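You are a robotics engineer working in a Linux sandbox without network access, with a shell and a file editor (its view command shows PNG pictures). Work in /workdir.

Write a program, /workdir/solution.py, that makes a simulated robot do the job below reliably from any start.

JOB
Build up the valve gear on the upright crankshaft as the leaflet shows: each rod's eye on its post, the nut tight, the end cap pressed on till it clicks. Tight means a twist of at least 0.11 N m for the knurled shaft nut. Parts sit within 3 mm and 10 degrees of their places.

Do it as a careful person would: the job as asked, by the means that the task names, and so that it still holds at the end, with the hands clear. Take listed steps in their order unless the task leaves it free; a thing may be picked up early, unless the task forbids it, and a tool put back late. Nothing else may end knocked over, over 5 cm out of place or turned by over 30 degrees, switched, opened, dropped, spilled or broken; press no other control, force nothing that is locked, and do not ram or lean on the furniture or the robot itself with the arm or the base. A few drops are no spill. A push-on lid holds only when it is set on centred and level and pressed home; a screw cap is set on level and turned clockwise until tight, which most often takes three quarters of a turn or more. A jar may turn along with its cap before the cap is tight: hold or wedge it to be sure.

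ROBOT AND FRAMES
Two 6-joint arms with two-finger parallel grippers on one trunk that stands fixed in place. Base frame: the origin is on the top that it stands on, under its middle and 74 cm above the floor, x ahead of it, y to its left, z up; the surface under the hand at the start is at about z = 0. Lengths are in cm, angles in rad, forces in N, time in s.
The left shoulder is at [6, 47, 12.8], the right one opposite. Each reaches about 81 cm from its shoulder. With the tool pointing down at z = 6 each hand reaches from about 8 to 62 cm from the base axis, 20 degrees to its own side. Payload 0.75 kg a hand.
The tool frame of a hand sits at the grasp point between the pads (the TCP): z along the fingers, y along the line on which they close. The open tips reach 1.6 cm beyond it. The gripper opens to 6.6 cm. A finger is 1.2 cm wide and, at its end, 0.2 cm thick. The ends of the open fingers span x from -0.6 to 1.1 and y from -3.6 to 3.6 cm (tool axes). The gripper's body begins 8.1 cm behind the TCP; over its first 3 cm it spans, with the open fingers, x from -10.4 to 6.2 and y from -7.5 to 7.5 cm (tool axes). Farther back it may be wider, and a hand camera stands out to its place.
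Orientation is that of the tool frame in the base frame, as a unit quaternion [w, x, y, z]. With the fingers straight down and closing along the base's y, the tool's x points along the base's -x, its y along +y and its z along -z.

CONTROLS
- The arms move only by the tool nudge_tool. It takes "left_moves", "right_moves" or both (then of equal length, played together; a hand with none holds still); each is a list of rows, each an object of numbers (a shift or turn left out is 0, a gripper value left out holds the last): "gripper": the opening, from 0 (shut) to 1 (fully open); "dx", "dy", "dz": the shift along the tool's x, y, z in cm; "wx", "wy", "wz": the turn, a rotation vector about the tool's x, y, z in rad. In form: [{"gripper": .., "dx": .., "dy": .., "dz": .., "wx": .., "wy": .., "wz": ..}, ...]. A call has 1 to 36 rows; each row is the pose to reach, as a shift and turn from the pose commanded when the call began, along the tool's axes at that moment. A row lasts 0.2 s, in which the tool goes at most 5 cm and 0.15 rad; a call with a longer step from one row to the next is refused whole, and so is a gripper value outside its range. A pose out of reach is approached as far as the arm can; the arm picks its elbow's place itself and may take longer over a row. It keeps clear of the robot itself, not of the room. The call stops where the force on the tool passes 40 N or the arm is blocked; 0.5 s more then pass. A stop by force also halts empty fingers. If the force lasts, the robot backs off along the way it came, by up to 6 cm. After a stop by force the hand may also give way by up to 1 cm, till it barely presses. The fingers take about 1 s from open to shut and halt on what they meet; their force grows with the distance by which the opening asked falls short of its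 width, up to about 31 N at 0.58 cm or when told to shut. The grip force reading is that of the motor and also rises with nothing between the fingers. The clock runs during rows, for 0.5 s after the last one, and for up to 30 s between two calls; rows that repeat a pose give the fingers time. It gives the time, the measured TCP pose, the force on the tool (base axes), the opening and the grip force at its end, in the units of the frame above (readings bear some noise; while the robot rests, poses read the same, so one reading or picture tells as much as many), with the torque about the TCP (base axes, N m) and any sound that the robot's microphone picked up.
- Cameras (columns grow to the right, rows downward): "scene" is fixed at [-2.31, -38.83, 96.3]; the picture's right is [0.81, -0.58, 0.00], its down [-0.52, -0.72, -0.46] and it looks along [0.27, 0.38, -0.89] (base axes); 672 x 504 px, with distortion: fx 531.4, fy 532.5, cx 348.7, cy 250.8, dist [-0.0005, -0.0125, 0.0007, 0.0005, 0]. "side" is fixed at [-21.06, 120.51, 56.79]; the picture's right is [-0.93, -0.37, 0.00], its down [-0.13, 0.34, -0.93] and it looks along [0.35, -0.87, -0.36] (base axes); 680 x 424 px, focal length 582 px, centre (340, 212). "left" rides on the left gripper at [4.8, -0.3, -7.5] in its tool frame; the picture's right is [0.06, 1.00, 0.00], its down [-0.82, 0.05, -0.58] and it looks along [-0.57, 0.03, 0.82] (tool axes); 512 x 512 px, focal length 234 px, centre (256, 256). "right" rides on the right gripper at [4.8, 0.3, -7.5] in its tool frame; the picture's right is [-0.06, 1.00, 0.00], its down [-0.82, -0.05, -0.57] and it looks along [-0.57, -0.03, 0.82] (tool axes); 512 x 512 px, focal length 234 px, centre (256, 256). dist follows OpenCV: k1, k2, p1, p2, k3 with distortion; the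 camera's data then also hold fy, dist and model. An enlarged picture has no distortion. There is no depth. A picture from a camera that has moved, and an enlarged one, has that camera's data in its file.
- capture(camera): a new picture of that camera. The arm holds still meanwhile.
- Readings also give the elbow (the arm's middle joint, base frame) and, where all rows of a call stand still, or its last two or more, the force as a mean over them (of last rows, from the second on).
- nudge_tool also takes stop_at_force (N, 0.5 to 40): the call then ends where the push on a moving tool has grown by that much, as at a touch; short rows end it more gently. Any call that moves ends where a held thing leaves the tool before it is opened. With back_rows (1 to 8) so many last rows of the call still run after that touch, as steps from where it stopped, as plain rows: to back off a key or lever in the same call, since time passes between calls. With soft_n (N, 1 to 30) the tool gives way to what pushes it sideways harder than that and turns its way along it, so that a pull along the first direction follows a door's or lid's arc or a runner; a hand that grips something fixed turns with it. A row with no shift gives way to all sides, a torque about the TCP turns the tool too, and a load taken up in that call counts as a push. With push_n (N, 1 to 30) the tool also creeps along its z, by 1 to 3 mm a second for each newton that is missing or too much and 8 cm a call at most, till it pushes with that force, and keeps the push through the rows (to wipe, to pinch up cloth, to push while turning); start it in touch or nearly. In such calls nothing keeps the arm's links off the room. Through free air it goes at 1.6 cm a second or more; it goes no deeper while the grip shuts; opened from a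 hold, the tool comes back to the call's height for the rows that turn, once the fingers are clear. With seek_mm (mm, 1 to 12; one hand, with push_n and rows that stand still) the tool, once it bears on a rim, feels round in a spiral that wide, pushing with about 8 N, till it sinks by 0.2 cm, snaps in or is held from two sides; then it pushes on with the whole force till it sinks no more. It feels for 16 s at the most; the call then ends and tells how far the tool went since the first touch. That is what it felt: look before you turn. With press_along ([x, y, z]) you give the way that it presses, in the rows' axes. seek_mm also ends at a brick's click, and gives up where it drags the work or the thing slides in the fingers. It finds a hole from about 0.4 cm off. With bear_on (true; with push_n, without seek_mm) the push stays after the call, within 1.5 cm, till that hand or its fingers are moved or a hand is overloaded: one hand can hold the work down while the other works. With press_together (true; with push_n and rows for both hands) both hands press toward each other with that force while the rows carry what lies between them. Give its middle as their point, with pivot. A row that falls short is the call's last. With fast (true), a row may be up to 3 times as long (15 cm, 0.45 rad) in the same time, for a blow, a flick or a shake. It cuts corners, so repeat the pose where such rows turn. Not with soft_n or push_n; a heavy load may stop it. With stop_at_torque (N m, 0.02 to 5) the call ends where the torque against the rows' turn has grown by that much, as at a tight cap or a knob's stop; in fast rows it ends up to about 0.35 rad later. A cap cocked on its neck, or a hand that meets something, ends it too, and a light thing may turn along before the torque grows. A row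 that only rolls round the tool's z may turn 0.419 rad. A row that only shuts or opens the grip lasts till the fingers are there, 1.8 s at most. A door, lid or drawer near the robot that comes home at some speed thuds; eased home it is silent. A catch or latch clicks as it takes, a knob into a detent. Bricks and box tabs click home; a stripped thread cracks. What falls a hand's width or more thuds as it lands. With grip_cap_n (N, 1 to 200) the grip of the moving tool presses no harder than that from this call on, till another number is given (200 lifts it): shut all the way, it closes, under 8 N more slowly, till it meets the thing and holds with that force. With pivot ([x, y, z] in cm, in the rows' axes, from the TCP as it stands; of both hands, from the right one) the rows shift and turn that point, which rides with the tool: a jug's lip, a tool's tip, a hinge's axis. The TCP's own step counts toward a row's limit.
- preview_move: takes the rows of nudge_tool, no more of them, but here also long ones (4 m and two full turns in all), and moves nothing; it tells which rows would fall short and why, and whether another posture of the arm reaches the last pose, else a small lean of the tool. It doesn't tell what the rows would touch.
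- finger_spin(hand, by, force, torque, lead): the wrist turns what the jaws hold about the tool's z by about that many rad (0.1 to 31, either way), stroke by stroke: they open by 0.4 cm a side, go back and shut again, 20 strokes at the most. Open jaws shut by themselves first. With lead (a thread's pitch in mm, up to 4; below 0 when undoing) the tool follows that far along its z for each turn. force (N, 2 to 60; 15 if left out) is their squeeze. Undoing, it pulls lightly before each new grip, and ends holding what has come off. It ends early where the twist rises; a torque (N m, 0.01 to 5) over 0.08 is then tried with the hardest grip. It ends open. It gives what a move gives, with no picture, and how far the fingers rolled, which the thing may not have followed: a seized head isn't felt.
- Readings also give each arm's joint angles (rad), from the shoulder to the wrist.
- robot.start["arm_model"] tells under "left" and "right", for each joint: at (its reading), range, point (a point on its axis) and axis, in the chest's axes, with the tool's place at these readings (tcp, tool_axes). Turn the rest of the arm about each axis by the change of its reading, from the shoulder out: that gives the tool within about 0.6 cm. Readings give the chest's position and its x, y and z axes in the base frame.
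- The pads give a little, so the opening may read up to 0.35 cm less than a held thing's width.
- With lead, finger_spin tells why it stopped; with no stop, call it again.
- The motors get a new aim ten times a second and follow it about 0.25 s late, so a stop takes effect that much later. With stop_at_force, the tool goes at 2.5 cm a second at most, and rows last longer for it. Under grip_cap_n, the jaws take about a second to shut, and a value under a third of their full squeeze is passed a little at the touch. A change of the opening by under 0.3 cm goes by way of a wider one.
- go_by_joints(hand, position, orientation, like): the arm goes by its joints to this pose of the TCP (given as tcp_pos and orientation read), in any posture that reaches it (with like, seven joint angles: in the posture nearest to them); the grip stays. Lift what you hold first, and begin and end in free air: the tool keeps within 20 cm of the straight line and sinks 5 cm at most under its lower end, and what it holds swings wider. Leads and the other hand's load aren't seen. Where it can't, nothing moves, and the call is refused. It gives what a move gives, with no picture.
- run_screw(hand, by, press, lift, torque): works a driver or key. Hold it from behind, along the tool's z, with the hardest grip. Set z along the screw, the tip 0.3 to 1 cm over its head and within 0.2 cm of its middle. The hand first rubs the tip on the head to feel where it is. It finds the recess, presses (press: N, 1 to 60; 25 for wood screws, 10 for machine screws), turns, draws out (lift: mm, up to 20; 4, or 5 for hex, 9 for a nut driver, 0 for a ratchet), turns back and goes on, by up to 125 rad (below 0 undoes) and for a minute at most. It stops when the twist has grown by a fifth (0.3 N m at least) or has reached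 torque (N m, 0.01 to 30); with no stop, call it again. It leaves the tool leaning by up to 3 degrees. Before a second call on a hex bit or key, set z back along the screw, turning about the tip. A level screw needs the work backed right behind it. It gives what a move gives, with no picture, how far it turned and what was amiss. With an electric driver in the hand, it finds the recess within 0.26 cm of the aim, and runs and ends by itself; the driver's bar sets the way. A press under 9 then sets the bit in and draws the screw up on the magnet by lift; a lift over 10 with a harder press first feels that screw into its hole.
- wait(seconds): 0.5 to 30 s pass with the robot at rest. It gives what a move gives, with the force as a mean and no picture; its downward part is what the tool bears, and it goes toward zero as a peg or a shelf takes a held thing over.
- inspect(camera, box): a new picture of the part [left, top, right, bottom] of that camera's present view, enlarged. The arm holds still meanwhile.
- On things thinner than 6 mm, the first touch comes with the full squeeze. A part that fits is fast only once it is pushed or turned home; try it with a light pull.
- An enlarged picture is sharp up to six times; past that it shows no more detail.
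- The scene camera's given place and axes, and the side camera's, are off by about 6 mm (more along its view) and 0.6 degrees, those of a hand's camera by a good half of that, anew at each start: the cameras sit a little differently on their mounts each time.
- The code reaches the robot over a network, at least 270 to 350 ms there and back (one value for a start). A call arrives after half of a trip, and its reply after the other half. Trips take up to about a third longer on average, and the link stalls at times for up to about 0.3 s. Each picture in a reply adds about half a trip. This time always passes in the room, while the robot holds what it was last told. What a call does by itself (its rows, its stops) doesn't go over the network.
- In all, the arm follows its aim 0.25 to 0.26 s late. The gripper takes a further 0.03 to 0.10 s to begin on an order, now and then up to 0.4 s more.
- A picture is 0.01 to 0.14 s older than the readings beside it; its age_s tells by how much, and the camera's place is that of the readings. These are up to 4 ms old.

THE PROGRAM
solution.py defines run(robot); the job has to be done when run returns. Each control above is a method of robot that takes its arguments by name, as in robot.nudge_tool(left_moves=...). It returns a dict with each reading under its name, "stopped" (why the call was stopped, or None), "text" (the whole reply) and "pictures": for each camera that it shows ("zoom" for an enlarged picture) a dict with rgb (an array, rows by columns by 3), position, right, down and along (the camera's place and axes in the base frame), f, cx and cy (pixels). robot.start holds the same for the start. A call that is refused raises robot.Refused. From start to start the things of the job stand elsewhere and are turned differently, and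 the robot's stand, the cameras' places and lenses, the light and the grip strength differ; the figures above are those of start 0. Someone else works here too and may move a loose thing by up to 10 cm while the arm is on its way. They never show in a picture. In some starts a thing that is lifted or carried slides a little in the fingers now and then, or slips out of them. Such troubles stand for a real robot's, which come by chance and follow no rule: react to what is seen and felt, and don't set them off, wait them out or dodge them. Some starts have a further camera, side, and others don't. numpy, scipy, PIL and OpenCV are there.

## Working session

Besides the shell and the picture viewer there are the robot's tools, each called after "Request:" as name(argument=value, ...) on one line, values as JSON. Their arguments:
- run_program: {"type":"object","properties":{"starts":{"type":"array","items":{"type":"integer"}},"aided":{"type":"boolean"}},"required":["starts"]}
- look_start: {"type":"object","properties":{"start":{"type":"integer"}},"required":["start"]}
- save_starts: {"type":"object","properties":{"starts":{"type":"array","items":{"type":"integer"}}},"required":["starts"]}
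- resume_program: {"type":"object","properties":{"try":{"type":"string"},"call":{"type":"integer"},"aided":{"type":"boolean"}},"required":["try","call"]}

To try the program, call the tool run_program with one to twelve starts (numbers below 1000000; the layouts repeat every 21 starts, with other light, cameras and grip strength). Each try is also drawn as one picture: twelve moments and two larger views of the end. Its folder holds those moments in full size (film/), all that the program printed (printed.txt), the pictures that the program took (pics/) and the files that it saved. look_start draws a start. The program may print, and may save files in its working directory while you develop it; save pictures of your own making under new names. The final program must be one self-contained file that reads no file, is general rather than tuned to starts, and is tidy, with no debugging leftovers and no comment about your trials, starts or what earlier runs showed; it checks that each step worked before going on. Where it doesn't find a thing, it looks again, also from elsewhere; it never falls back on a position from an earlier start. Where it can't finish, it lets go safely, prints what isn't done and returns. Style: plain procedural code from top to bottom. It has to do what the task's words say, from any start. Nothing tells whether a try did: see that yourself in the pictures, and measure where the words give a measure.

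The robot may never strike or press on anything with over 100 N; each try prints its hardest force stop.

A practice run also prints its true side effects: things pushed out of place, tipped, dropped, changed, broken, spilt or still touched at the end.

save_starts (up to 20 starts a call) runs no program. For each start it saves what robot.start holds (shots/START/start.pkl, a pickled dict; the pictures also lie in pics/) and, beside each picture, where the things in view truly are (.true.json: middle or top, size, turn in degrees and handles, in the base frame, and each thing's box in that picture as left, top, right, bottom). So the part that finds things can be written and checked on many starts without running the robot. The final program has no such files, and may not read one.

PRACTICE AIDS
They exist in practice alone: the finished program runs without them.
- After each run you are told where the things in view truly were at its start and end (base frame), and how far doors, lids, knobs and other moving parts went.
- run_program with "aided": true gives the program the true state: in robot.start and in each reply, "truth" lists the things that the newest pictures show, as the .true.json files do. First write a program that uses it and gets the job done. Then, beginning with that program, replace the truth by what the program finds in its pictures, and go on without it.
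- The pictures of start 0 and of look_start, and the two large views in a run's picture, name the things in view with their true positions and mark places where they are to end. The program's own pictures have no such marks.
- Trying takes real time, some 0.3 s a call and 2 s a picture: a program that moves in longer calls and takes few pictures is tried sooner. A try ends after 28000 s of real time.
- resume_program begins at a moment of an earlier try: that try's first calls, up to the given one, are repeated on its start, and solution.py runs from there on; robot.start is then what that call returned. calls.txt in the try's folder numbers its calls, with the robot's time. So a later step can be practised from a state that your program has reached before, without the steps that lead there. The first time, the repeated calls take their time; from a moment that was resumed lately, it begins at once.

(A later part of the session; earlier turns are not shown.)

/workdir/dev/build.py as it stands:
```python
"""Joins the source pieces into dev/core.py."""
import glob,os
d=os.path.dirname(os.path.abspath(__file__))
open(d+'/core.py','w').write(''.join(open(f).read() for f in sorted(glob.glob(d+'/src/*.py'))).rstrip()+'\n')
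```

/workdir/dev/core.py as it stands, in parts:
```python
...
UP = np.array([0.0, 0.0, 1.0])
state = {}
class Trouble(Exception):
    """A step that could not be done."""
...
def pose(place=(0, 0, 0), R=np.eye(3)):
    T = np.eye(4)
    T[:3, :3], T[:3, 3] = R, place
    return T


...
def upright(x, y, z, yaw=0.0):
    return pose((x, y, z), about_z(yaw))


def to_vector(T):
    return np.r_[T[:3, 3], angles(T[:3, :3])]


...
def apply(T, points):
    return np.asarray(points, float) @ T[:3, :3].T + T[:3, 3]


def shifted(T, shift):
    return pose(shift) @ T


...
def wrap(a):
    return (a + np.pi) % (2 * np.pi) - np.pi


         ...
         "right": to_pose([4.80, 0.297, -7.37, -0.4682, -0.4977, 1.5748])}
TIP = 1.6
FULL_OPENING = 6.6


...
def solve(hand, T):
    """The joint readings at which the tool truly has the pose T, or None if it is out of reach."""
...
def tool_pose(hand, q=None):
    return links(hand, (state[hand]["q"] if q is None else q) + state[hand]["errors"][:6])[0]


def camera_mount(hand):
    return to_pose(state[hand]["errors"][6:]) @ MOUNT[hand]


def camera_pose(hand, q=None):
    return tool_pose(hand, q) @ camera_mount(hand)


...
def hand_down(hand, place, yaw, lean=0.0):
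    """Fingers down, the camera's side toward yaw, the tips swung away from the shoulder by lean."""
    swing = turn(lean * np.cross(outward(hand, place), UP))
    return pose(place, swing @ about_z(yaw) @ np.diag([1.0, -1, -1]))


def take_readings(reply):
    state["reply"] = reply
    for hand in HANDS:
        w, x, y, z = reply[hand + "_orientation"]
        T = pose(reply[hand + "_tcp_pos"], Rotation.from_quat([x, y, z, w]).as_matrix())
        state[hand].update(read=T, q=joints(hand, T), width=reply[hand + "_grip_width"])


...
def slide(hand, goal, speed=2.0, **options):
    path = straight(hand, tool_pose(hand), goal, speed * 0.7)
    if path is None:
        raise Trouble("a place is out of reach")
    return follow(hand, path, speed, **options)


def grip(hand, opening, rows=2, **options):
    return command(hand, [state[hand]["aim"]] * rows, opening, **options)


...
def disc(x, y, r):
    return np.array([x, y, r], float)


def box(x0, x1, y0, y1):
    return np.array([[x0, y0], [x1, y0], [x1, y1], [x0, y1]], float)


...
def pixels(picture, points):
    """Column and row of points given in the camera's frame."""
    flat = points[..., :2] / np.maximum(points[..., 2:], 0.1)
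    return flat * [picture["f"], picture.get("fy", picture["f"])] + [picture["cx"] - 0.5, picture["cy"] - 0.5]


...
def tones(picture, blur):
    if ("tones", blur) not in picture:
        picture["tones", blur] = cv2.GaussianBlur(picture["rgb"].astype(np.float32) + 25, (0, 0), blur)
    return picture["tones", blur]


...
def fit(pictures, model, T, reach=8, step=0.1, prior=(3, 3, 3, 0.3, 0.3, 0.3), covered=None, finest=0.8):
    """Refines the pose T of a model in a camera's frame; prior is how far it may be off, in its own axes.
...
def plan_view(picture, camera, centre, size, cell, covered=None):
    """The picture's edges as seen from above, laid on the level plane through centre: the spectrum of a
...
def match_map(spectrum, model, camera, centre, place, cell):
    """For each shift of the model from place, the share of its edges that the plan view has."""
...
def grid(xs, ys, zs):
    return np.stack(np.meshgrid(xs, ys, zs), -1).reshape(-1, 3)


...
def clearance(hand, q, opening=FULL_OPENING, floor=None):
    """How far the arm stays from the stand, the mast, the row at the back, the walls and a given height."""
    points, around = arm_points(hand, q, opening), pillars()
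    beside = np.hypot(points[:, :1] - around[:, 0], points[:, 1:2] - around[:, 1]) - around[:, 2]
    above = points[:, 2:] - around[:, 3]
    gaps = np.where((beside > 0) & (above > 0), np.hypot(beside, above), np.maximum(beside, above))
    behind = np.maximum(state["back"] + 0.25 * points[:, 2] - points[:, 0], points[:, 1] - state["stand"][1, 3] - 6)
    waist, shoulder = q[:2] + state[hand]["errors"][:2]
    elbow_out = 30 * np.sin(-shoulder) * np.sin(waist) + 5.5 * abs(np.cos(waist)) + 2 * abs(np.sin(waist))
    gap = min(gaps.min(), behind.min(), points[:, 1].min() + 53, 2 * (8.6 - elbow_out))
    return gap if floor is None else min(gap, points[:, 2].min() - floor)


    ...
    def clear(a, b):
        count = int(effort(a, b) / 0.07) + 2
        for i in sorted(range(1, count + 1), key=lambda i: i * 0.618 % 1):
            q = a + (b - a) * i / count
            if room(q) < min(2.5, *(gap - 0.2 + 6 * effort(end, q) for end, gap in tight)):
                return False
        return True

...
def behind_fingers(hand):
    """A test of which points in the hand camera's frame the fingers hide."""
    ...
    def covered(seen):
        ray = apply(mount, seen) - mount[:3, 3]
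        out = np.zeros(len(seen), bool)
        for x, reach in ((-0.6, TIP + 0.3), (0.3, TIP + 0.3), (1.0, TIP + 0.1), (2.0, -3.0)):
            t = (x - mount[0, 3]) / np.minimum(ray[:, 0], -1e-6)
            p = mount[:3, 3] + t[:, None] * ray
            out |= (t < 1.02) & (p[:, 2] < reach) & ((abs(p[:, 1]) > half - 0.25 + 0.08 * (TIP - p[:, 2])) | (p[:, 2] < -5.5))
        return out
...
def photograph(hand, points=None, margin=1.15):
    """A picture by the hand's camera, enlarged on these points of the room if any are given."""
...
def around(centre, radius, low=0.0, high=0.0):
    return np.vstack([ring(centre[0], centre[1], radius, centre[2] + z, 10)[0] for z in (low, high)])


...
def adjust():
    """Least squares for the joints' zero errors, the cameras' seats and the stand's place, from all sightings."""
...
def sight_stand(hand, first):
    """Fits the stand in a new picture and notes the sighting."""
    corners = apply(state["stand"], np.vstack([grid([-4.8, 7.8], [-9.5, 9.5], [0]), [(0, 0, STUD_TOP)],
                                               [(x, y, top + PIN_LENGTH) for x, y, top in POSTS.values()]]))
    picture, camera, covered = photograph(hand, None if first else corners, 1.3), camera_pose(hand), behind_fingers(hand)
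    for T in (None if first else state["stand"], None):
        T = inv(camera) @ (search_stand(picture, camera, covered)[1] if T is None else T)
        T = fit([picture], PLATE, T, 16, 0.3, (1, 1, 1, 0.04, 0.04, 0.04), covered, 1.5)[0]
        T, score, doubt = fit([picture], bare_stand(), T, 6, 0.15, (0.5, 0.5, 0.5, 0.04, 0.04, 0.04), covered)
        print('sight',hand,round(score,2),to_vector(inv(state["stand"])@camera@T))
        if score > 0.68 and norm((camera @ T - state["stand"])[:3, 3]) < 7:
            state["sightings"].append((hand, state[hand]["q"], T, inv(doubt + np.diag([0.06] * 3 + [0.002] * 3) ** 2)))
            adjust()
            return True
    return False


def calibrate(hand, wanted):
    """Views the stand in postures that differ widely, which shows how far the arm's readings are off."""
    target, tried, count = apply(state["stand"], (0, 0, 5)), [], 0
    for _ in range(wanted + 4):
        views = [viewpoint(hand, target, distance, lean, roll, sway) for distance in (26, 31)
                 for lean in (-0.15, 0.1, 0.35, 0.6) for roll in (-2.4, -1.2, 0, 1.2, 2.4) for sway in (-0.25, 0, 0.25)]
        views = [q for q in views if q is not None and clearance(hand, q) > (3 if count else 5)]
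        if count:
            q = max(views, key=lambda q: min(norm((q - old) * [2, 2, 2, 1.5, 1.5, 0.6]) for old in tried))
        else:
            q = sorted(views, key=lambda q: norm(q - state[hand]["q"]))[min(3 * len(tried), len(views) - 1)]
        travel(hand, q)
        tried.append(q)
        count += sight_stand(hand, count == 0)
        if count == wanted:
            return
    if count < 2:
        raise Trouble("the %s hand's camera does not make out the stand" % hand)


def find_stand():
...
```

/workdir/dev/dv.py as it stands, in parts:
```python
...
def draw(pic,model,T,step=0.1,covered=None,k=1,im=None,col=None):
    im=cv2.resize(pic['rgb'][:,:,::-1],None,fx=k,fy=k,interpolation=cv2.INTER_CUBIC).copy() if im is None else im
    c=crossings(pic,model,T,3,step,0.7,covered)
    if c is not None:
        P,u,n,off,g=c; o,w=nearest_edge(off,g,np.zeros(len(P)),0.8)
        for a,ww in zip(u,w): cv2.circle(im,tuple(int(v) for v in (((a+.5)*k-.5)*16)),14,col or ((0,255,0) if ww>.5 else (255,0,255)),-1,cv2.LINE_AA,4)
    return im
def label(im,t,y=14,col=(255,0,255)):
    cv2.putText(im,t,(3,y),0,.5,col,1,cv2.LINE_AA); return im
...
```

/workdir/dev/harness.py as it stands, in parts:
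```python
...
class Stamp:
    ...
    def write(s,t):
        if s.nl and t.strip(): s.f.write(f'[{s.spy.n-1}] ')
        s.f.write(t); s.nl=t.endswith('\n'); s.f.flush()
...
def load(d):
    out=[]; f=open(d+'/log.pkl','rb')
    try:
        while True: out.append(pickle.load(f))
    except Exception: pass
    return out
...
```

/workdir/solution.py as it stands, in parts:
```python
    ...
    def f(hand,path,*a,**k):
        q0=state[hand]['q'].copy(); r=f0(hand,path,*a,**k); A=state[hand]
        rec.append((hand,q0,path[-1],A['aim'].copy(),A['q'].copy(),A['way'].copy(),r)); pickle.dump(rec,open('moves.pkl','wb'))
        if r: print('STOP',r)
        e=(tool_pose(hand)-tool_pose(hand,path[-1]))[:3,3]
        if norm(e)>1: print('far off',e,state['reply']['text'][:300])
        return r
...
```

```bash
cd /workdir/dev/src && cat > d_models.py <<'E'

# ---------------------------------------------------------------- the stand and the parts
# The stand's frame lies on the table under the shaft, x toward the back post, y toward the left post.
# A part's frame lies under its bore, with the bore's flat toward -x, like the shaft's; a rod's eye is at +x.

SHAFT_RADIUS, SHAFT_FLAT, SHAFT_FOOT, SHOULDER_TOP, STUD_RADIUS, STUD_TOP = 0.595, 0.457, 7.9, 17.0, 0.388, 19.55
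POSTS = {"left": (0, 7.6, 9.3), "right": (0, -7.6, 10.5), "back": (6.2, 0, 12.8)}
PIN_LENGTH = 1.2
BORE, BORE_FLAT, THROW = 0.624, 0.486, 0.4
PLATE = {"solids": [(box(-4.78, 7.75, -9.46, 9.46), 0, 1.2, "t"), (disc(0, 0, 1.95), 1.2, 2.0, "b")], "marks": []}


def flat_ring(radius, flat, z):
    half = np.arccos(flat / radius)
    width = radius * np.sin(half)
    return [(0, 0, radius, z, np.pi + half, 3 * np.pi - half), ((-flat, -width, z), (-flat, width, z))]


def bare_stand():
    half = np.arccos(SHAFT_FLAT / SHAFT_RADIUS)
    a = np.pi + np.linspace(half, 2 * np.pi - half, 30)
    solids = [PLATE["solids"][0], (disc(0, 0, 2.3), 1.2, 7.6, ""),
              (SHAFT_RADIUS * np.c_[np.cos(a), np.sin(a)], SHAFT_FOOT, SHOULDER_TOP, "s"),
              (disc(0, 0, STUD_RADIUS), SHOULDER_TOP, STUD_TOP - 0.1, "s")]
    marks = flat_ring(SHAFT_RADIUS, SHAFT_FLAT, SHOULDER_TOP) + [(0, 0, 0.3, STUD_TOP)]
    for x, y, top in POSTS.values():
        solids += [(disc(x, y, 0.54), 1.2, top, "ts"), (disc(x, y, 0.242), top, top + PIN_LENGTH - 0.11, "s")]
        marks.append((x, y, 0.123, top + PIN_LENGTH))
    return {"solids": solids, "marks": marks}


def part(solids, holes, marks=(), *, height, width, tips, radius, centre=(0, 0), keyed=False, length=0):
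    """width: between the fingers; tips: the fingertips' height; centre: where they grip; radius: the outline round it."""
    return {"solids": solids, "marks": [*holes, *marks], "holes": holes, "height": height, "width": width, "tips": tips,
            "radius": radius, "centre": np.array(centre, float), "keyed": keyed, "length": length}


def sheave(x, y):
    return part([(disc(x, y, 1.75), 0, 0.2, "t"), (disc(x, y, 1.4), 0.2, 1.2, "tbs")], flat_ring(BORE, BORE_FLAT, 1.2),
                height=1.2, width=2.8, tips=0.45, radius=1.75, centre=(x, y), keyed=True)


def rod(length):
    shank = np.array([[1.7, -0.575], [length - 0.5, -0.343], [length - 0.5, 0.343], [1.7, 0.575]])
    solids = [(disc(0, 0, 1.8), 0, 0.9, "t"), (disc(length, 0, 0.64), 0, 0.9, "t"), (shank, 0.1, 0.8, "t"),
              (box(-0.77, 0.77, 1.5, 2.37), 0.1, 0.86, "t"), (box(-0.77, 0.77, -2.37, -1.5), 0.1, 0.86, "t")]
    return part(solids, [(0, 0, 1.42, 0.9), (length, 0, 0.288, 0.9)],
                height=0.9, width=1.05, tips=0.2, radius=length - 2.1, centre=(2.75, 0), keyed=True, length=length)


PARTS = {
    "bush": part([(disc(0, 0, 0.95), 0, 0.95, ""), (disc(0, 0, 1.3), 0.95, 1.16, "t"), (disc(0, 0, 1.26), 1.16, 1.2, "t")],
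                 [(0, 0, 0.62, 1.2)], height=1.2, width=2.6, tips=0.5, radius=1.3),
    "bright sheave": sheave(0, THROW),
    "black sheave": sheave(0, -THROW),
    "brass sheave": sheave(THROW, 0),
    "bronze rod": rod(7.2),
    "green rod": rod(5.8),
    "collar": part([(disc(0, 0, 1.975), 0, 0.2, "t"), (disc(0, 0, 1.11), 0.2, 1.06, "tbs"), (disc(0, 0, 1.07), 1.06, 1.1, "t")],
                   [(0, 0, BORE, 1.1)], height=1.1, width=2.2, tips=0.42, radius=2.0),
    "flywheel": part([(disc(0, 0, 2.83), 0, 1.4, "t")], flat_ring(BORE, BORE_FLAT, 1.4), [(0, 0, 2.255, 1.4), (0, 0, 1.107, 1.4)],
                     height=1.4, width=5.7, tips=0.45, radius=2.85, keyed=True),
    "coupling": part([(disc(0, 0, 1.5), 0, 1.0, "ts")], flat_ring(BORE, BORE_FLAT, 1.0),
                     [(0, 1.225, 0.162, 1.0), (0, -1.225, 0.162, 1.0)], height=1.0, width=3.0, tips=0.3, radius=1.5, keyed=True),
    "nut": part([(disc(0, 0, 1.11), 0, 1.2, "t")], [(0, 0, 0.428, 1.2)], height=1.2, width=2.25, tips=0.4, radius=1.15),
    "cap": part([(disc(0, 0, 0.81), 0, 0.7, "ts"), (disc(0, 0, 0.72), 0.7, 1.15, "")], [(0, 0, 0.658, 1.3)],
                height=1.6, width=1.6, tips=0.25, radius=0.8),
}

# The leaflet's steps: each part and its pose on the stand.
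STEPS = [("bush", upright(0, 0, 7.9)),
         ("bright sheave", upright(0, 0, 9.1)),
         ("bronze rod", upright(0, THROW, 9.3, np.pi / 2)),
         ("black sheave", upright(0, 0, 10.3)),
         ("bronze rod", upright(0, -THROW, 10.5, -np.pi / 2)),
         ("collar", upright(0, 0, 11.5)),
         ("brass sheave", upright(0, 0, 12.6)),
         ("green rod", upright(THROW, 0, 12.8)),
         ("collar", upright(0, 0, 13.8)),
         ("flywheel", upright(0, 0, 14.9)),
         ("coupling", upright(0, 0, 16.3)),
         ("nut", upright(0, 0, 17.3)),
         ("cap", upright(0, 0, 18.5))]


def placed_solids(model, T):
    """A model's solids at an upright pose, with no edges of their own."""
    flat = lambda points: apply(T, np.c_[points, np.zeros(len(points))])[:, :2]
    return [(disc(*flat([shape[:2]])[0], shape[2]) if shape.ndim == 1 else flat(shape), low + T[2, 3], high + T[2, 3], "")
            for shape, low, high, _ in model["solids"]]


def built_stand(count):
    """The stand, with the first parts on it hiding what lies behind them."""
    model = bare_stand()
    for name, seat in STEPS[:count]:
        model["solids"] += placed_solids(PARTS[name], seat)
    return model


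def finger_edges(opening):
    marks = []
    for s in (1, -1):
        front, back = np.array([0.77, s * opening / 2, 1.55]), np.array([-0.155, s * opening / 2, 1.55])
        outer = front + (0, s * 0.395, 0)
        marks += [(front, back), (back, back + (-1.476, s * 0.416, -4)), (outer, outer + (0.6, s * 1.32, -3))]
    return {"solids": [], "marks": marks}

E
python3 - <<'E'
s=open('f_calibrate.py').read()
s=s.replace('''def calibrate(hand, wanted):''','''def sight_fingers(hand):
    """Fits the open fingers in a picture, which shows where the camera sits on the hand."""
    picture = photograph(hand, apply(tool_pose(hand), grid([0], [-4.4, 4.4], [0, TIP])))
    T, score, doubt = fit([picture], finger_edges(state[hand]["width"]), inv(camera_mount(hand)), 14, 0.1, [0.3] * 3 + [0.004] * 3)
    print('fingers',round(score,2),to_vector(camera_mount(hand)@T))
    if score > 0.75:
        state["sightings"].append((hand, None, T, inv(doubt + np.diag([0.04] * 3 + [0.01] * 3) ** 2)))
        adjust()


def calibrate(hand, wanted):''')
s=s.replace('''        if count == wanted:
            return
    if count < 2:
        raise Trouble("the %s hand's camera does not make out the stand" % hand)
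''','''        if count == wanted:
            break
    if count < 2:
        raise Trouble("the %s hand's camera does not make out the stand" % hand)
    sight_fingers(hand)
''')
s=s.replace('''(-0.6, TIP + 0.3), (0.3, TIP + 0.3), (1.0, TIP + 0.1), (2.0, -3.0)):''','''(-1.5, -1.7), (-0.7, 0.4), (-0.25, TIP), (0.3, TIP), (0.9, TIP), (1.3, -0.5), (2.0, -3.5)):''')
s=s.replace("(abs(p[:, 1]) > half - 0.25 + 0.08 * (TIP - p[:, 2]))","(abs(p[:, 1]) > half - 0.12 + 0.1 * (TIP - p[:, 2]))")
s=s.replace("out |= (t < 1.02) &","out |= (t < 1.05) &")
s=s.replace("        print('sight',hand,round(score,2),to_vector(inv(state[\"stand\"])@camera@T))\n","")
open('f_calibrate.py','w').write(s)
s=open('e_travel.py').read()
s=s.replace("2 * (8.6 - elbow_out))","2 * (8.6 - elbow_out) + 20 * (hand == \"left\"))")
open('e_travel.py','w').write(s)
s=open('b_arm.py').read()
s=s.replace("TIP = 1.6\n","TIP = 1.6\nPINCH = np.array([0.3, 0, 1.55])\n")
open('b_arm.py','w').write(s)
E
cat > h_handle.py <<'E'

# ---------------------------------------------------------------- measuring a part

def smooth(spectrum, cells):
    k = fft.fftfreq(len(spectrum)).astype(np.float32) ** 2
    return spectrum * np.exp(-20 * cells ** 2 * (k[:, None] + k))


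def flat_direction(picture, model, T):
    """The turn about its axis that brings a bore's flat to where the picture has it, and how clear that is."""
    a, radii = np.radians(np.arange(0, 360, 3)), np.arange(0.42, 0.7, 0.01)
    points = np.stack([np.outer(np.cos(a), radii), np.outer(np.sin(a), radii), np.full((120, len(radii)), model["height"])], -1)
    view = np.log(cv2.remap(tones(picture, 1.4), pixels(picture, apply(T, points)).astype(np.float32), None, cv2.INTER_LINEAR))
    slope = norm(np.gradient(view, axis=1), axis=2)
    slope = slope / (slope.max(1, keepdims=True) + 0.02)
    span = np.arange(-11, 12)
    columns = np.rint((BORE_FLAT / np.cos(np.radians(3 * span)) - 0.42) / 0.01).astype(int)
    rows = (np.arange(120)[:, None] + 60 + span) % 120
    scores = (slope[rows, columns] - slope[:, 18:23].max(1)[rows]).mean(1)
    return wrap(a[scores.argmax()]), scores.max()


def measure(picture, camera, name, guess, span, turns, prior, covered=None):
    """Searches round a guess for a part, up to span away and at the given turns; returns its pose and score."""
    model = PARTS[name]
    local, centre = inv(guess) @ camera, np.r_[model["centre"], model["height"]]
    size = 160
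    cell = max(2.2 * (span + model["radius"]) / size, 0.04)
    spectrum = smooth(plan_view(picture, local, centre, size, cell, covered), max(0.7, 0.05 / cell))
    ticks = (np.arange(size) - size // 2) * cell
    near = np.hypot(*np.meshgrid(ticks, ticks)) <= span
    found = []
    for yaw in turns if model["centre"].any() or name == "coupling" else [0]:
        place = pose(centre) @ upright(0, 0, 0, yaw) @ pose(-centre)
        scores = match_map(spectrum, model, local, centre, place, cell) * near
        row, column = np.unravel_index(scores.argmax(), scores.shape)
        found.append((scores.max(), shifted(place, (ticks[column], ticks[row], 0))))
    T = inv(local) @ max(found, key=lambda f: f[0])[1]
    scale = picture["f"] / T[2, 3]
    step = max(0.04, 5 / scale)
    T, score, _ = fit([picture], model, T, np.clip(0.1 * scale, 4, 14), step, prior, covered, 2.0)
    if model["keyed"] and not model["centre"].any() and (len(turns) > 12 or name == "flywheel"):
        T = T @ upright(0, 0, 0, flat_direction(picture, model, T)[0])
    T, score, _ = fit([picture], model, T, 4, step, prior, covered)
    return camera @ T, score


def outline_points(name, T):
    model = PARTS[name]
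    if model["length"]:
        return apply(T, np.vstack([around((0, 0, 0), 2.4, 0, 0.9), around((model["length"], 0, 0), 0.7, 0, 0.9)]))
    return apply(T, around((*model["centre"], 0), model["radius"], 0, model["height"]))


# ---------------------------------------------------------------- picking up and putting down

HOVER = 5.0


def grasp_pose(hand, name, T, yaw, lean):
    model = PARTS[name]
    place = apply(T, (*model["centre"], model["tips"] + 0.5 * abs(np.sin(lean))))
    R = hand_down(hand, place, yaw, lean)[:3, :3]
    return pose(place - R @ PINCH, R)


def column_is_clear(hand, T, rise, opening, need=1.0):
    """Whether the tool can go straight between T and a place above it."""
    path = [solve(hand, shifted(T, UP * rise * t)) for t in (0, 0.5, 1)]
    return all(q is not None and clearance(hand, q, opening) > need for q in path) and abs(path[0][5] - path[2][5]) < 1


def reach_to(hand, goal, tolerance, tries=3, speed=2.0):
    """Goes straight to goal and takes up what friction has left."""
    for _ in range(tries):
        if slide(hand, goal, speed):
            raise Trouble("the %s hand met something" % hand)
        if norm((tool_pose(hand) - goal)[:3, 3]) < tolerance:
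            return


def look_at_part(hand, name, guess, span):
    points = outline_points(name, guess)
    middle = points.mean(0)
    picture = photograph(hand, np.vstack([points + span * (points - middle) / norm(points - middle, axis=1)[:, None]]), 1.0)
    turns = np.radians(np.arange(0, 360, 4 if PARTS[name]["length"] else 10))
    return measure(picture, camera_pose(hand), name, guess, span, turns, (0.3, 0.3, 0.4, 0.01, 0.01, 0.1), behind_fingers(hand))


def look_at_held(hand, name, span=0.8):
    """Measures how the part sits in the fingers and notes it. Returns the score."""
    guess = tool_pose(hand) @ state[hand]["held"]
    picture = photograph(hand, outline_points(name, guess), 1.15)
    T, score = measure(picture, camera_pose(hand), name, guess, span, np.radians(np.arange(-20, 21, 4)),
                       (0.3, 0.3, 0.3, 0.1, 0.1, 0.1), behind_fingers(hand))
    state[hand]["held"] = inv(tool_pose(hand)) @ T
    note('held',name,picture,inv(camera_pose(hand))@T,score,to_vector(inv(guess)@T))
    return score


def take(hand, name, T, goal):
    model = PARTS[name]
    reach_to(hand, shifted(goal, UP * 1.6), 0.25, 2)
    reach_to(hand, goal, 0.12, 3, 1.0)
    print('at grasp',(tool_pose(hand)-goal)[:3,3])
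    state[hand]["held"] = inv(goal) @ T
    grip(hand, 0)
    print('width',state[hand]['width'],state['reply'][hand+'_grasp_force'])
    slide(hand, shifted(tool_pose(hand), UP * HOVER))
    state[hand]["load"] = outline_points(name, state[hand]["held"])
    return look_at_held(hand, name)


def let_go(hand, name, rise):
    grip(hand, min(PARTS[name]["width"] + 1.0, FULL_OPENING), 3)
    state[hand]["load"] = np.zeros((0, 3))
    slide(hand, shifted(tool_pose(hand), UP * rise))

E
cat > ../dev_tools.py <<'E'
"""Development only: notes, overlays, checkpoints."""
import core, pickle, os, numpy as np, cv2, harness
from core import *
import dv
def note(kind,name,picture,T,score,extra='',model=None,covered=None):
    n=state['robot'].n-1
    print(kind,name,'%.2f'%score,extra)
    os.makedirs('notes',exist_ok=True)
    cv2.imwrite(f'notes/{n:04d}_{kind}.jpg',dv.label(dv.draw(picture,model or PARTS[name],T,0.08 if model is None else 0.15,covered),f'{n} {kind} {name} {score:.2f}'))
core.note=note
def save(tag,**more):
    d={k:v for k,v in state.items() if k not in('robot','reply')}
    pickle.dump((d,more),open(f'state_{tag}.pkl','wb')); print('CHECKPOINT',tag,'call',state['robot'].n-1,'t',state['reply']['time'])
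def restore(robot,path):
    d,more=pickle.load(open(path,'rb')); state.clear(); state.update(d); state['robot']=robot; take_readings(robot.start); return more
TRUE={'bush':'bush','bright sheave':'bright','black sheave':'black ecc','brass sheave':'brass','bronze rod':'strap','green rod':'green','collar':'collar','flywheel':'flywheel','coupling':'coupling','nut':'nut','cap':'end cap'}
def true_pose(name,t):
    m=PARTS[name]; c=np.array([*t['centre'][:2],t['foot_top_z'][0]]); yaw=np.radians(t['yaw']+(0 if m['length'] else 90))
    mid=np.r_[(m['length']-1.15)/2,0,0] if m['length'] else np.r_[m['centre'],0]
    return upright(*c,yaw)@pose(-mid)
def truth(name=None):
    ts=state['reply'].get('truth') or []
    return [(t['name'][:12],t['centre'],t.get('yaw'),t.get('tilt')) for t in ts if name is None or TRUE[name] in t['name']]
E
cd .. && python3 build.py && python3 -c "import core"
```

```text
(no output)
```

```bash
cd /workdir; ls -la . dev dev/src runs; cat dev/build.py; wc -l dev/src/*.py; cat dev/src/a_geometry.py dev/src/b_arm.py
```

```text
.:
total 32
drwxr-xr-x  7 agent agent 4096 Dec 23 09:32 .
drwxr-xr-x 22 root  root  4096 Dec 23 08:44 ..
drwxr-xr-x  4 agent agent 4096 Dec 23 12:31 dev
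drwxr-xr-x  2 agent agent 4096 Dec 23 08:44 pics
drwxr-xr-x 18 agent agent 4096 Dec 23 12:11 runs
drwxr-xr-x 26 agent agent 4096 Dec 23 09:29 shots
-rw-r--r--  1 agent agent 2916 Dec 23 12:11 solution.py
drwxr-xr-x  3 agent agent 4096 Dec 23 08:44 start0

dev:
total 104
drwxr-xr-x 4 agent agent  4096 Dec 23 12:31 .
drwxr-xr-x 7 agent agent  4096 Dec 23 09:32 ..
drwxr-xr-x 2 agent agent  4096 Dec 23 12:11 __pycache__
-rw-r--r-- 1 agent agent  2784 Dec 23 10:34 ba.py
-rw-r--r-- 1 agent agent   218 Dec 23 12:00 build.py
-rw-r--r-- 1 agent agent 42272 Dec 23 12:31 core.py
-rw-r--r-- 1 agent agent  1551 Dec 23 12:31 dev_tools.py
-rw-r--r-- 1 agent agent  3052 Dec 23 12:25 dv.py
-rw-r--r-- 1 agent agent  2341 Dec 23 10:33 harness.py
-rw-r--r-- 1 agent agent  3869 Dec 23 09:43 lib0.py
-rw-r--r-- 1 agent agent  1096 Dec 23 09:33 mont.py
-rw-r--r-- 1 agent agent  3761 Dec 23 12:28 parts_ba.py
drwxr-xr-x 2 agent agent  4096 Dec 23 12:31 src
-rw-r--r-- 1 agent agent  1648 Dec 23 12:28 stand_ba.py
-rw-r--r-- 1 agent agent  6785 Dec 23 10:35 vis.py

dev/src:
total 64
drwxr-xr-x 2 agent agent 4096 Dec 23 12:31 .
drwxr-xr-x 4 agent agent 4096 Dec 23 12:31 ..
-rw-r--r-- 1 agent agent 1464 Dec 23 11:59 a_geometry.py
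-rw-r--r-- 1 agent agent 7270 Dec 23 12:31 b_arm.py
-rw-r--r-- 1 agent agent 9959 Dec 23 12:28 c_edges.py
-rw-r--r-- 1 agent agent 5755 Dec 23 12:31 d_models.py
-rw-r--r-- 1 agent agent 4867 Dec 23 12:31 e_travel.py
-rw-r--r-- 1 agent agent 7361 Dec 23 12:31 f_calibrate.py
-rw-r--r-- 1 agent agent 5597 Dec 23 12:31 h_handle.py

runs:
total 72
drwxr-xr-x 18 agent agent 4096 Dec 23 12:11 .
drwxr-xr-x  7 agent agent 4096 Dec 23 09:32 ..
drwxr-xr-x  4 agent agent 4096 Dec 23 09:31 003_start1
drwxr-xr-x  4 agent agent 4096 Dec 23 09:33 004_start1
drwxr-xr-x  4 agent agent 4096 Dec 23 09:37 005_start1
drwxr-xr-x  4 agent agent 4096 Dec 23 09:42 006_start0
drwxr-xr-x  4 agent agent 4096 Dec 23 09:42 006_start1
drwxr-xr-x  4 agent agent 4096 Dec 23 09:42 006_start11
drwxr-xr-x  4 agent agent 4096 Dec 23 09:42 006_start6
drwxr-xr-x  4 agent agent 4096 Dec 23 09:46 007_start0
drwxr-xr-x  4 agent agent 4096 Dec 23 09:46 007_start10
drwxr-xr-x  4 agent agent 4096 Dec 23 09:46 007_start5
drwxr-xr-x  4 agent agent 4096 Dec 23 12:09 008_start0
drwxr-xr-x  4 agent agent 4096 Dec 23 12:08 008_start10
drwxr-xr-x  4 agent agent 4096 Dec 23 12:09 008_start5
drwxr-xr-x  4 agent agent 4096 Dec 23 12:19 009_start0
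drwxr-xr-x  4 agent agent 4096 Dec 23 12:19 009_start10
drwxr-xr-x  4 agent agent 4096 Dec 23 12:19 009_start2
"""Joins the source pieces into dev/core.py."""
import glob,os
d=os.path.dirname(os.path.abspath(__file__))
open(d+'/core.py','w').write(''.join(open(f).read() for f in sorted(glob.glob(d+'/src/*.py'))).rstrip()+'\n')
   76 dev/src/a_geometry.py
  175 dev/src/b_arm.py
  202 dev/src/c_edges.py
  108 dev/src/d_models.py
  105 dev/src/e_travel.py
  134 dev/src/f_calibrate.py
  118 dev/src/h_handle.py
  918 total
import numpy as np
import cv2
from numpy.linalg import inv, norm
from scipy import fft
from scipy.spatial.transform import Rotation

HANDS = ("left", "right")
UP = np.array([0.0, 0.0, 1.0])
state = {}


class Trouble(Exception):
    """A step that could not be done."""


# ---------------------------------------------------------------- geometry

def turn(vector):
    return cv2.Rodrigues(np.array(vector, float))[0]


def angles(R):
    return Rotation.from_matrix(R).as_rotvec()


def pose(place=(0, 0, 0), R=np.eye(3)):
    T = np.eye(4)
    T[:3, :3], T[:3, 3] = R, place
    return T


def about_z(a):
    c, s = np.cos(a), np.sin(a)
    return np.array([[c, -s, 0], [s, c, 0], [0, 0, 1]])


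def about_y(a):
    c, s = np.cos(a), np.sin(a)
    return np.array([[c, 0, s], [0, 1, 0], [-s, 0, c]])


def upright(x, y, z, yaw=0.0):
    return pose((x, y, z), about_z(yaw))


def to_vector(T):
    return np.r_[T[:3, 3], angles(T[:3, :3])]


def to_pose(vector):
    return pose(vector[:3], turn(vector[3:]))


def apply(T, points):
    return np.asarray(points, float) @ T[:3, :3].T + T[:3, 3]


def shifted(T, shift):
    return pose(shift) @ T


def heading(T):
    return np.arctan2(T[1, 0], T[0, 0])


def tilt(T):
    return np.arccos(np.clip(T[2, 2], -1, 1))


def wrap(a):
    return (a + np.pi) % (2 * np.pi) - np.pi


def between(A, B, t):
    return pose(A[:3, 3] + t * (B[:3, 3] - A[:3, 3]), A[:3, :3] @ turn(t * angles(A[:3, :3].T @ B[:3, :3])))


# ---------------------------------------------------------------- the arms

SIDE = {"left": 1, "right": -1}
SHOULDER = {hand: np.array([6.0, 47.0 * SIDE[hand], 12.8]) for hand in HANDS}
UPPER_ARM, ELBOW_SET, FOREARM, WRIST_TO_TCP = np.hypot(30, 6), np.arctan2(6, 30), 30.0, 19.97
JOINT_LOW = np.array([-2.9, -1.7, 0.45, -1.5, 0.2, -2.93])
JOINT_HIGH = np.array([2.9, 1.1, 2.98, 1.5, 2.08, 2.93])
FRICTION = np.array([1.7, 11, 7.7, 4, 4.7, 4]) / 1000
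SAG = np.array([0, 14.4, 7.9, 0, 0, 0]) / 1000
MOUNT = {"left": to_pose([4.78, -0.294, -7.37, -0.4899, -0.4606, 1.4596]),
         "right": to_pose([4.80, 0.297, -7.37, -0.4682, -0.4977, 1.5748])}
TIP = 1.6
PINCH = np.array([0.3, 0, 1.55])
FULL_OPENING = 6.6


def links(hand, q):
    """Tool pose, elbow and wrist at the joint angles q."""
    s = SIDE[hand]
    R = about_z(-s * q[0]) @ about_y(q[1])
    elbow = SHOULDER[hand] + R @ [6, 0, 30]
    R = R @ about_y(q[2])
    wrist = elbow + R[:, 2] * FOREARM
    R = R @ about_z(-s * q[3]) @ about_y(q[4]) @ about_z(-s * q[5])
    return pose(wrist + R[:, 2] * WRIST_TO_TCP, R), elbow, wrist


def joints(hand, T):
    """Joint angles for a tool pose, with the elbow up; the arm is straight where it falls short."""
    s = SIDE[hand]
    w = T[:3, 3] - T[:3, 2] * WRIST_TO_TCP - SHOULDER[hand]
    waist = np.arctan2(w[1], w[0])
    bend = np.arccos(np.clip((w @ w - UPPER_ARM ** 2 - FOREARM ** 2) / (2 * UPPER_ARM * FOREARM), -1, 1))
    lift = np.arctan2(norm(w[:2]), w[2]) - np.arctan2(FOREARM * np.sin(bend), UPPER_ARM + FOREARM * np.cos(bend))
    M = (about_z(waist) @ about_y(lift + bend)).T @ T[:3, :3]
    return np.array([-s * waist, lift - ELBOW_SET, bend + ELBOW_SET, -s * np.arctan2(M[1, 2], M[0, 2]),
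                     np.arccos(np.clip(M[2, 2], -1, 1)), -s * np.arctan2(M[2, 1], -M[2, 0])])


def solve(hand, T):
    """The joint readings at which the tool truly has the pose T, or None if it is out of reach."""
    true = joints(hand, T)
    q = true - state[hand]["errors"][:6]
    if true[2] < ELBOW_SET + 0.1 or (q < JOINT_LOW).any() or (q > JOINT_HIGH).any():
        return None
    return q


def tool_pose(hand, q=None):
    return links(hand, (state[hand]["q"] if q is None else q) + state[hand]["errors"][:6])[0]


def camera_mount(hand):
    return to_pose(state[hand]["errors"][6:]) @ MOUNT[hand]


def camera_pose(hand, q=None):
    return tool_pose(hand, q) @ camera_mount(hand)


def outward(hand, point):
    way = np.r_[np.asarray(point, float)[:2] - SHOULDER[hand][:2], 0]
    return way / norm(way)


def hand_down(hand, place, yaw, lean=0.0):
    """Fingers down, the camera's side toward yaw, the tips swung away from the shoulder by lean."""
    swing = turn(lean * np.cross(outward(hand, place), UP))
    return pose(place, swing @ about_z(yaw) @ np.diag([1.0, -1, -1]))


def take_readings(reply):
    state["reply"] = reply
    for hand in HANDS:
        w, x, y, z = reply[hand + "_orientation"]
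        T = pose(reply[hand + "_tcp_pos"], Rotation.from_quat([x, y, z, w]).as_matrix())
        state[hand].update(read=T, q=joints(hand, T), width=reply[hand + "_grip_width"])


def begin(robot):
    state.clear()
    state["robot"] = robot
    for hand in HANDS:
        state[hand] = {"errors": np.zeros(12), "sag": SAG.copy(), "way": np.zeros(6)}
    take_readings(robot.start)
    for hand in HANDS:
        state[hand]["aim"] = state[hand]["q"].copy()


def command(hand, aims, opening=None, **options):
    """Plays joint aims as rows. Returns why the call stopped, or None."""
    arm = state[hand]
    while aims:
        batch, aims = aims[:36], aims[36:]
        origin = inv(links(hand, arm["aim"])[0])
        rows = [dict(zip(("dx", "dy", "dz", "wx", "wy", "wz"), to_vector(origin @ links(hand, q)[0]).tolist()))
                for q in batch]
        if opening is not None:
            rows[0]["gripper"] = float(np.clip(opening / FULL_OPENING, 0, 1))
        reply = state["robot"].nudge_tool(**{hand + "_moves": rows}, **options)
        take_readings(reply)
        arm["aim"] = batch[-1]
        if reply["stopped"]:
            arm["aim"], arm["way"] = arm["q"].copy(), np.zeros(6)
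            return reply["stopped"]
    return None


def subdivide(hand, path, speed):
    """Cuts a joint path into steps that one row each can make."""
    out = []
    for a, b in zip(path, path[1:]):
        marks = [links(hand, a + (b - a) * t)[0] for t in np.linspace(0, 1, 9)]
        steps = np.array([to_vector(inv(A) @ B) for A, B in zip(marks, marks[1:])])
        count = int(np.ceil(8 * max(norm(steps[:, :3], axis=1).max() / speed, norm(steps[:, 3:], axis=1).max() / 0.14)))
        out += [a + (b - a) * (i + 1) / max(count, 1) for i in range(max(count, 1))]
    return out


def follow(hand, path, speed=4.5, opening=None, free=True, rest=1, **options):
    """Moves through joint readings; each joint is aimed past its goal by what friction and sag will hold back."""
    arm = state[hand]
    last, aim, way, aims = arm["q"], arm["aim"], arm["way"].copy(), [arm["aim"]]
    start, moved = arm["q"], np.zeros(6, bool)
    for q in path:
        moving = abs(q - last) > 0.0007
        way[moving] = np.sign(q - last)[moving]
        aim = np.where(moving, q - arm["sag"] + way * FRICTION, aim)
        last, moved = np.where(moving, q, last), moved | moving
        aims.append(aim)
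    arm["way"] = way
    stopped = command(hand, subdivide(hand, aims, speed) + [aim] * rest, opening, **options)
    if free and not stopped:
        seen = arm["q"] - aim + way * FRICTION
        learn = moved & ((abs(arm["q"] - start) > 0.002) | ((arm["sag"] - seen) * way > 0))
        arm["sag"] = np.where(learn, np.clip(seen, SAG - 0.03, SAG + 0.03), arm["sag"])
    return stopped


def swing(hand, q):
    """Goes joint by joint to the readings q."""
    arm = state[hand]
    way = np.sign(q - arm["q"])
    aim = np.clip(q - arm["sag"] + way * FRICTION, JOINT_LOW - 0.03, JOINT_HIGH + 0.03)
    T = links(hand, aim)[0]
    reply = state["robot"].go_by_joints(hand=hand, position=T[:3, 3].tolist(), like=np.insert(aim, 2, 0).tolist(),
                                        orientation=np.roll(Rotation.from_matrix(T[:3, :3]).as_quat(), 1).tolist())
    take_readings(reply)
    arm["aim"], arm["way"] = aim, way
    if reply["stopped"]:
        arm["aim"] = arm["q"].copy()
        raise Trouble("the %s arm met something: %s" % (hand, reply["stopped"]))


def straight(hand, start, goal, step=2.0):
    """Joint readings along the straight way between two tool poses, or None if a part of it is out of reach."""
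    change = to_vector(inv(start) @ goal)
    count = int(np.ceil(max(norm(change[:3]) / step, norm(change[3:]) / 0.13, 1)))
    path = [solve(hand, between(start, goal, (i + 1) / count)) for i in range(count)]
    if any(q is None for q in path) or any(abs(a[5] - b[5]) > 1 for a, b in zip(path, path[1:])):
        return None
    return path


def slide(hand, goal, speed=2.0, **options):
    path = straight(hand, tool_pose(hand), goal, speed * 0.7)
    if path is None:
        raise Trouble("a place is out of reach")
    return follow(hand, path, speed, **options)


def grip(hand, opening, rows=2, **options):
    return command(hand, [state[hand]["aim"]] * rows, opening, **options)
```

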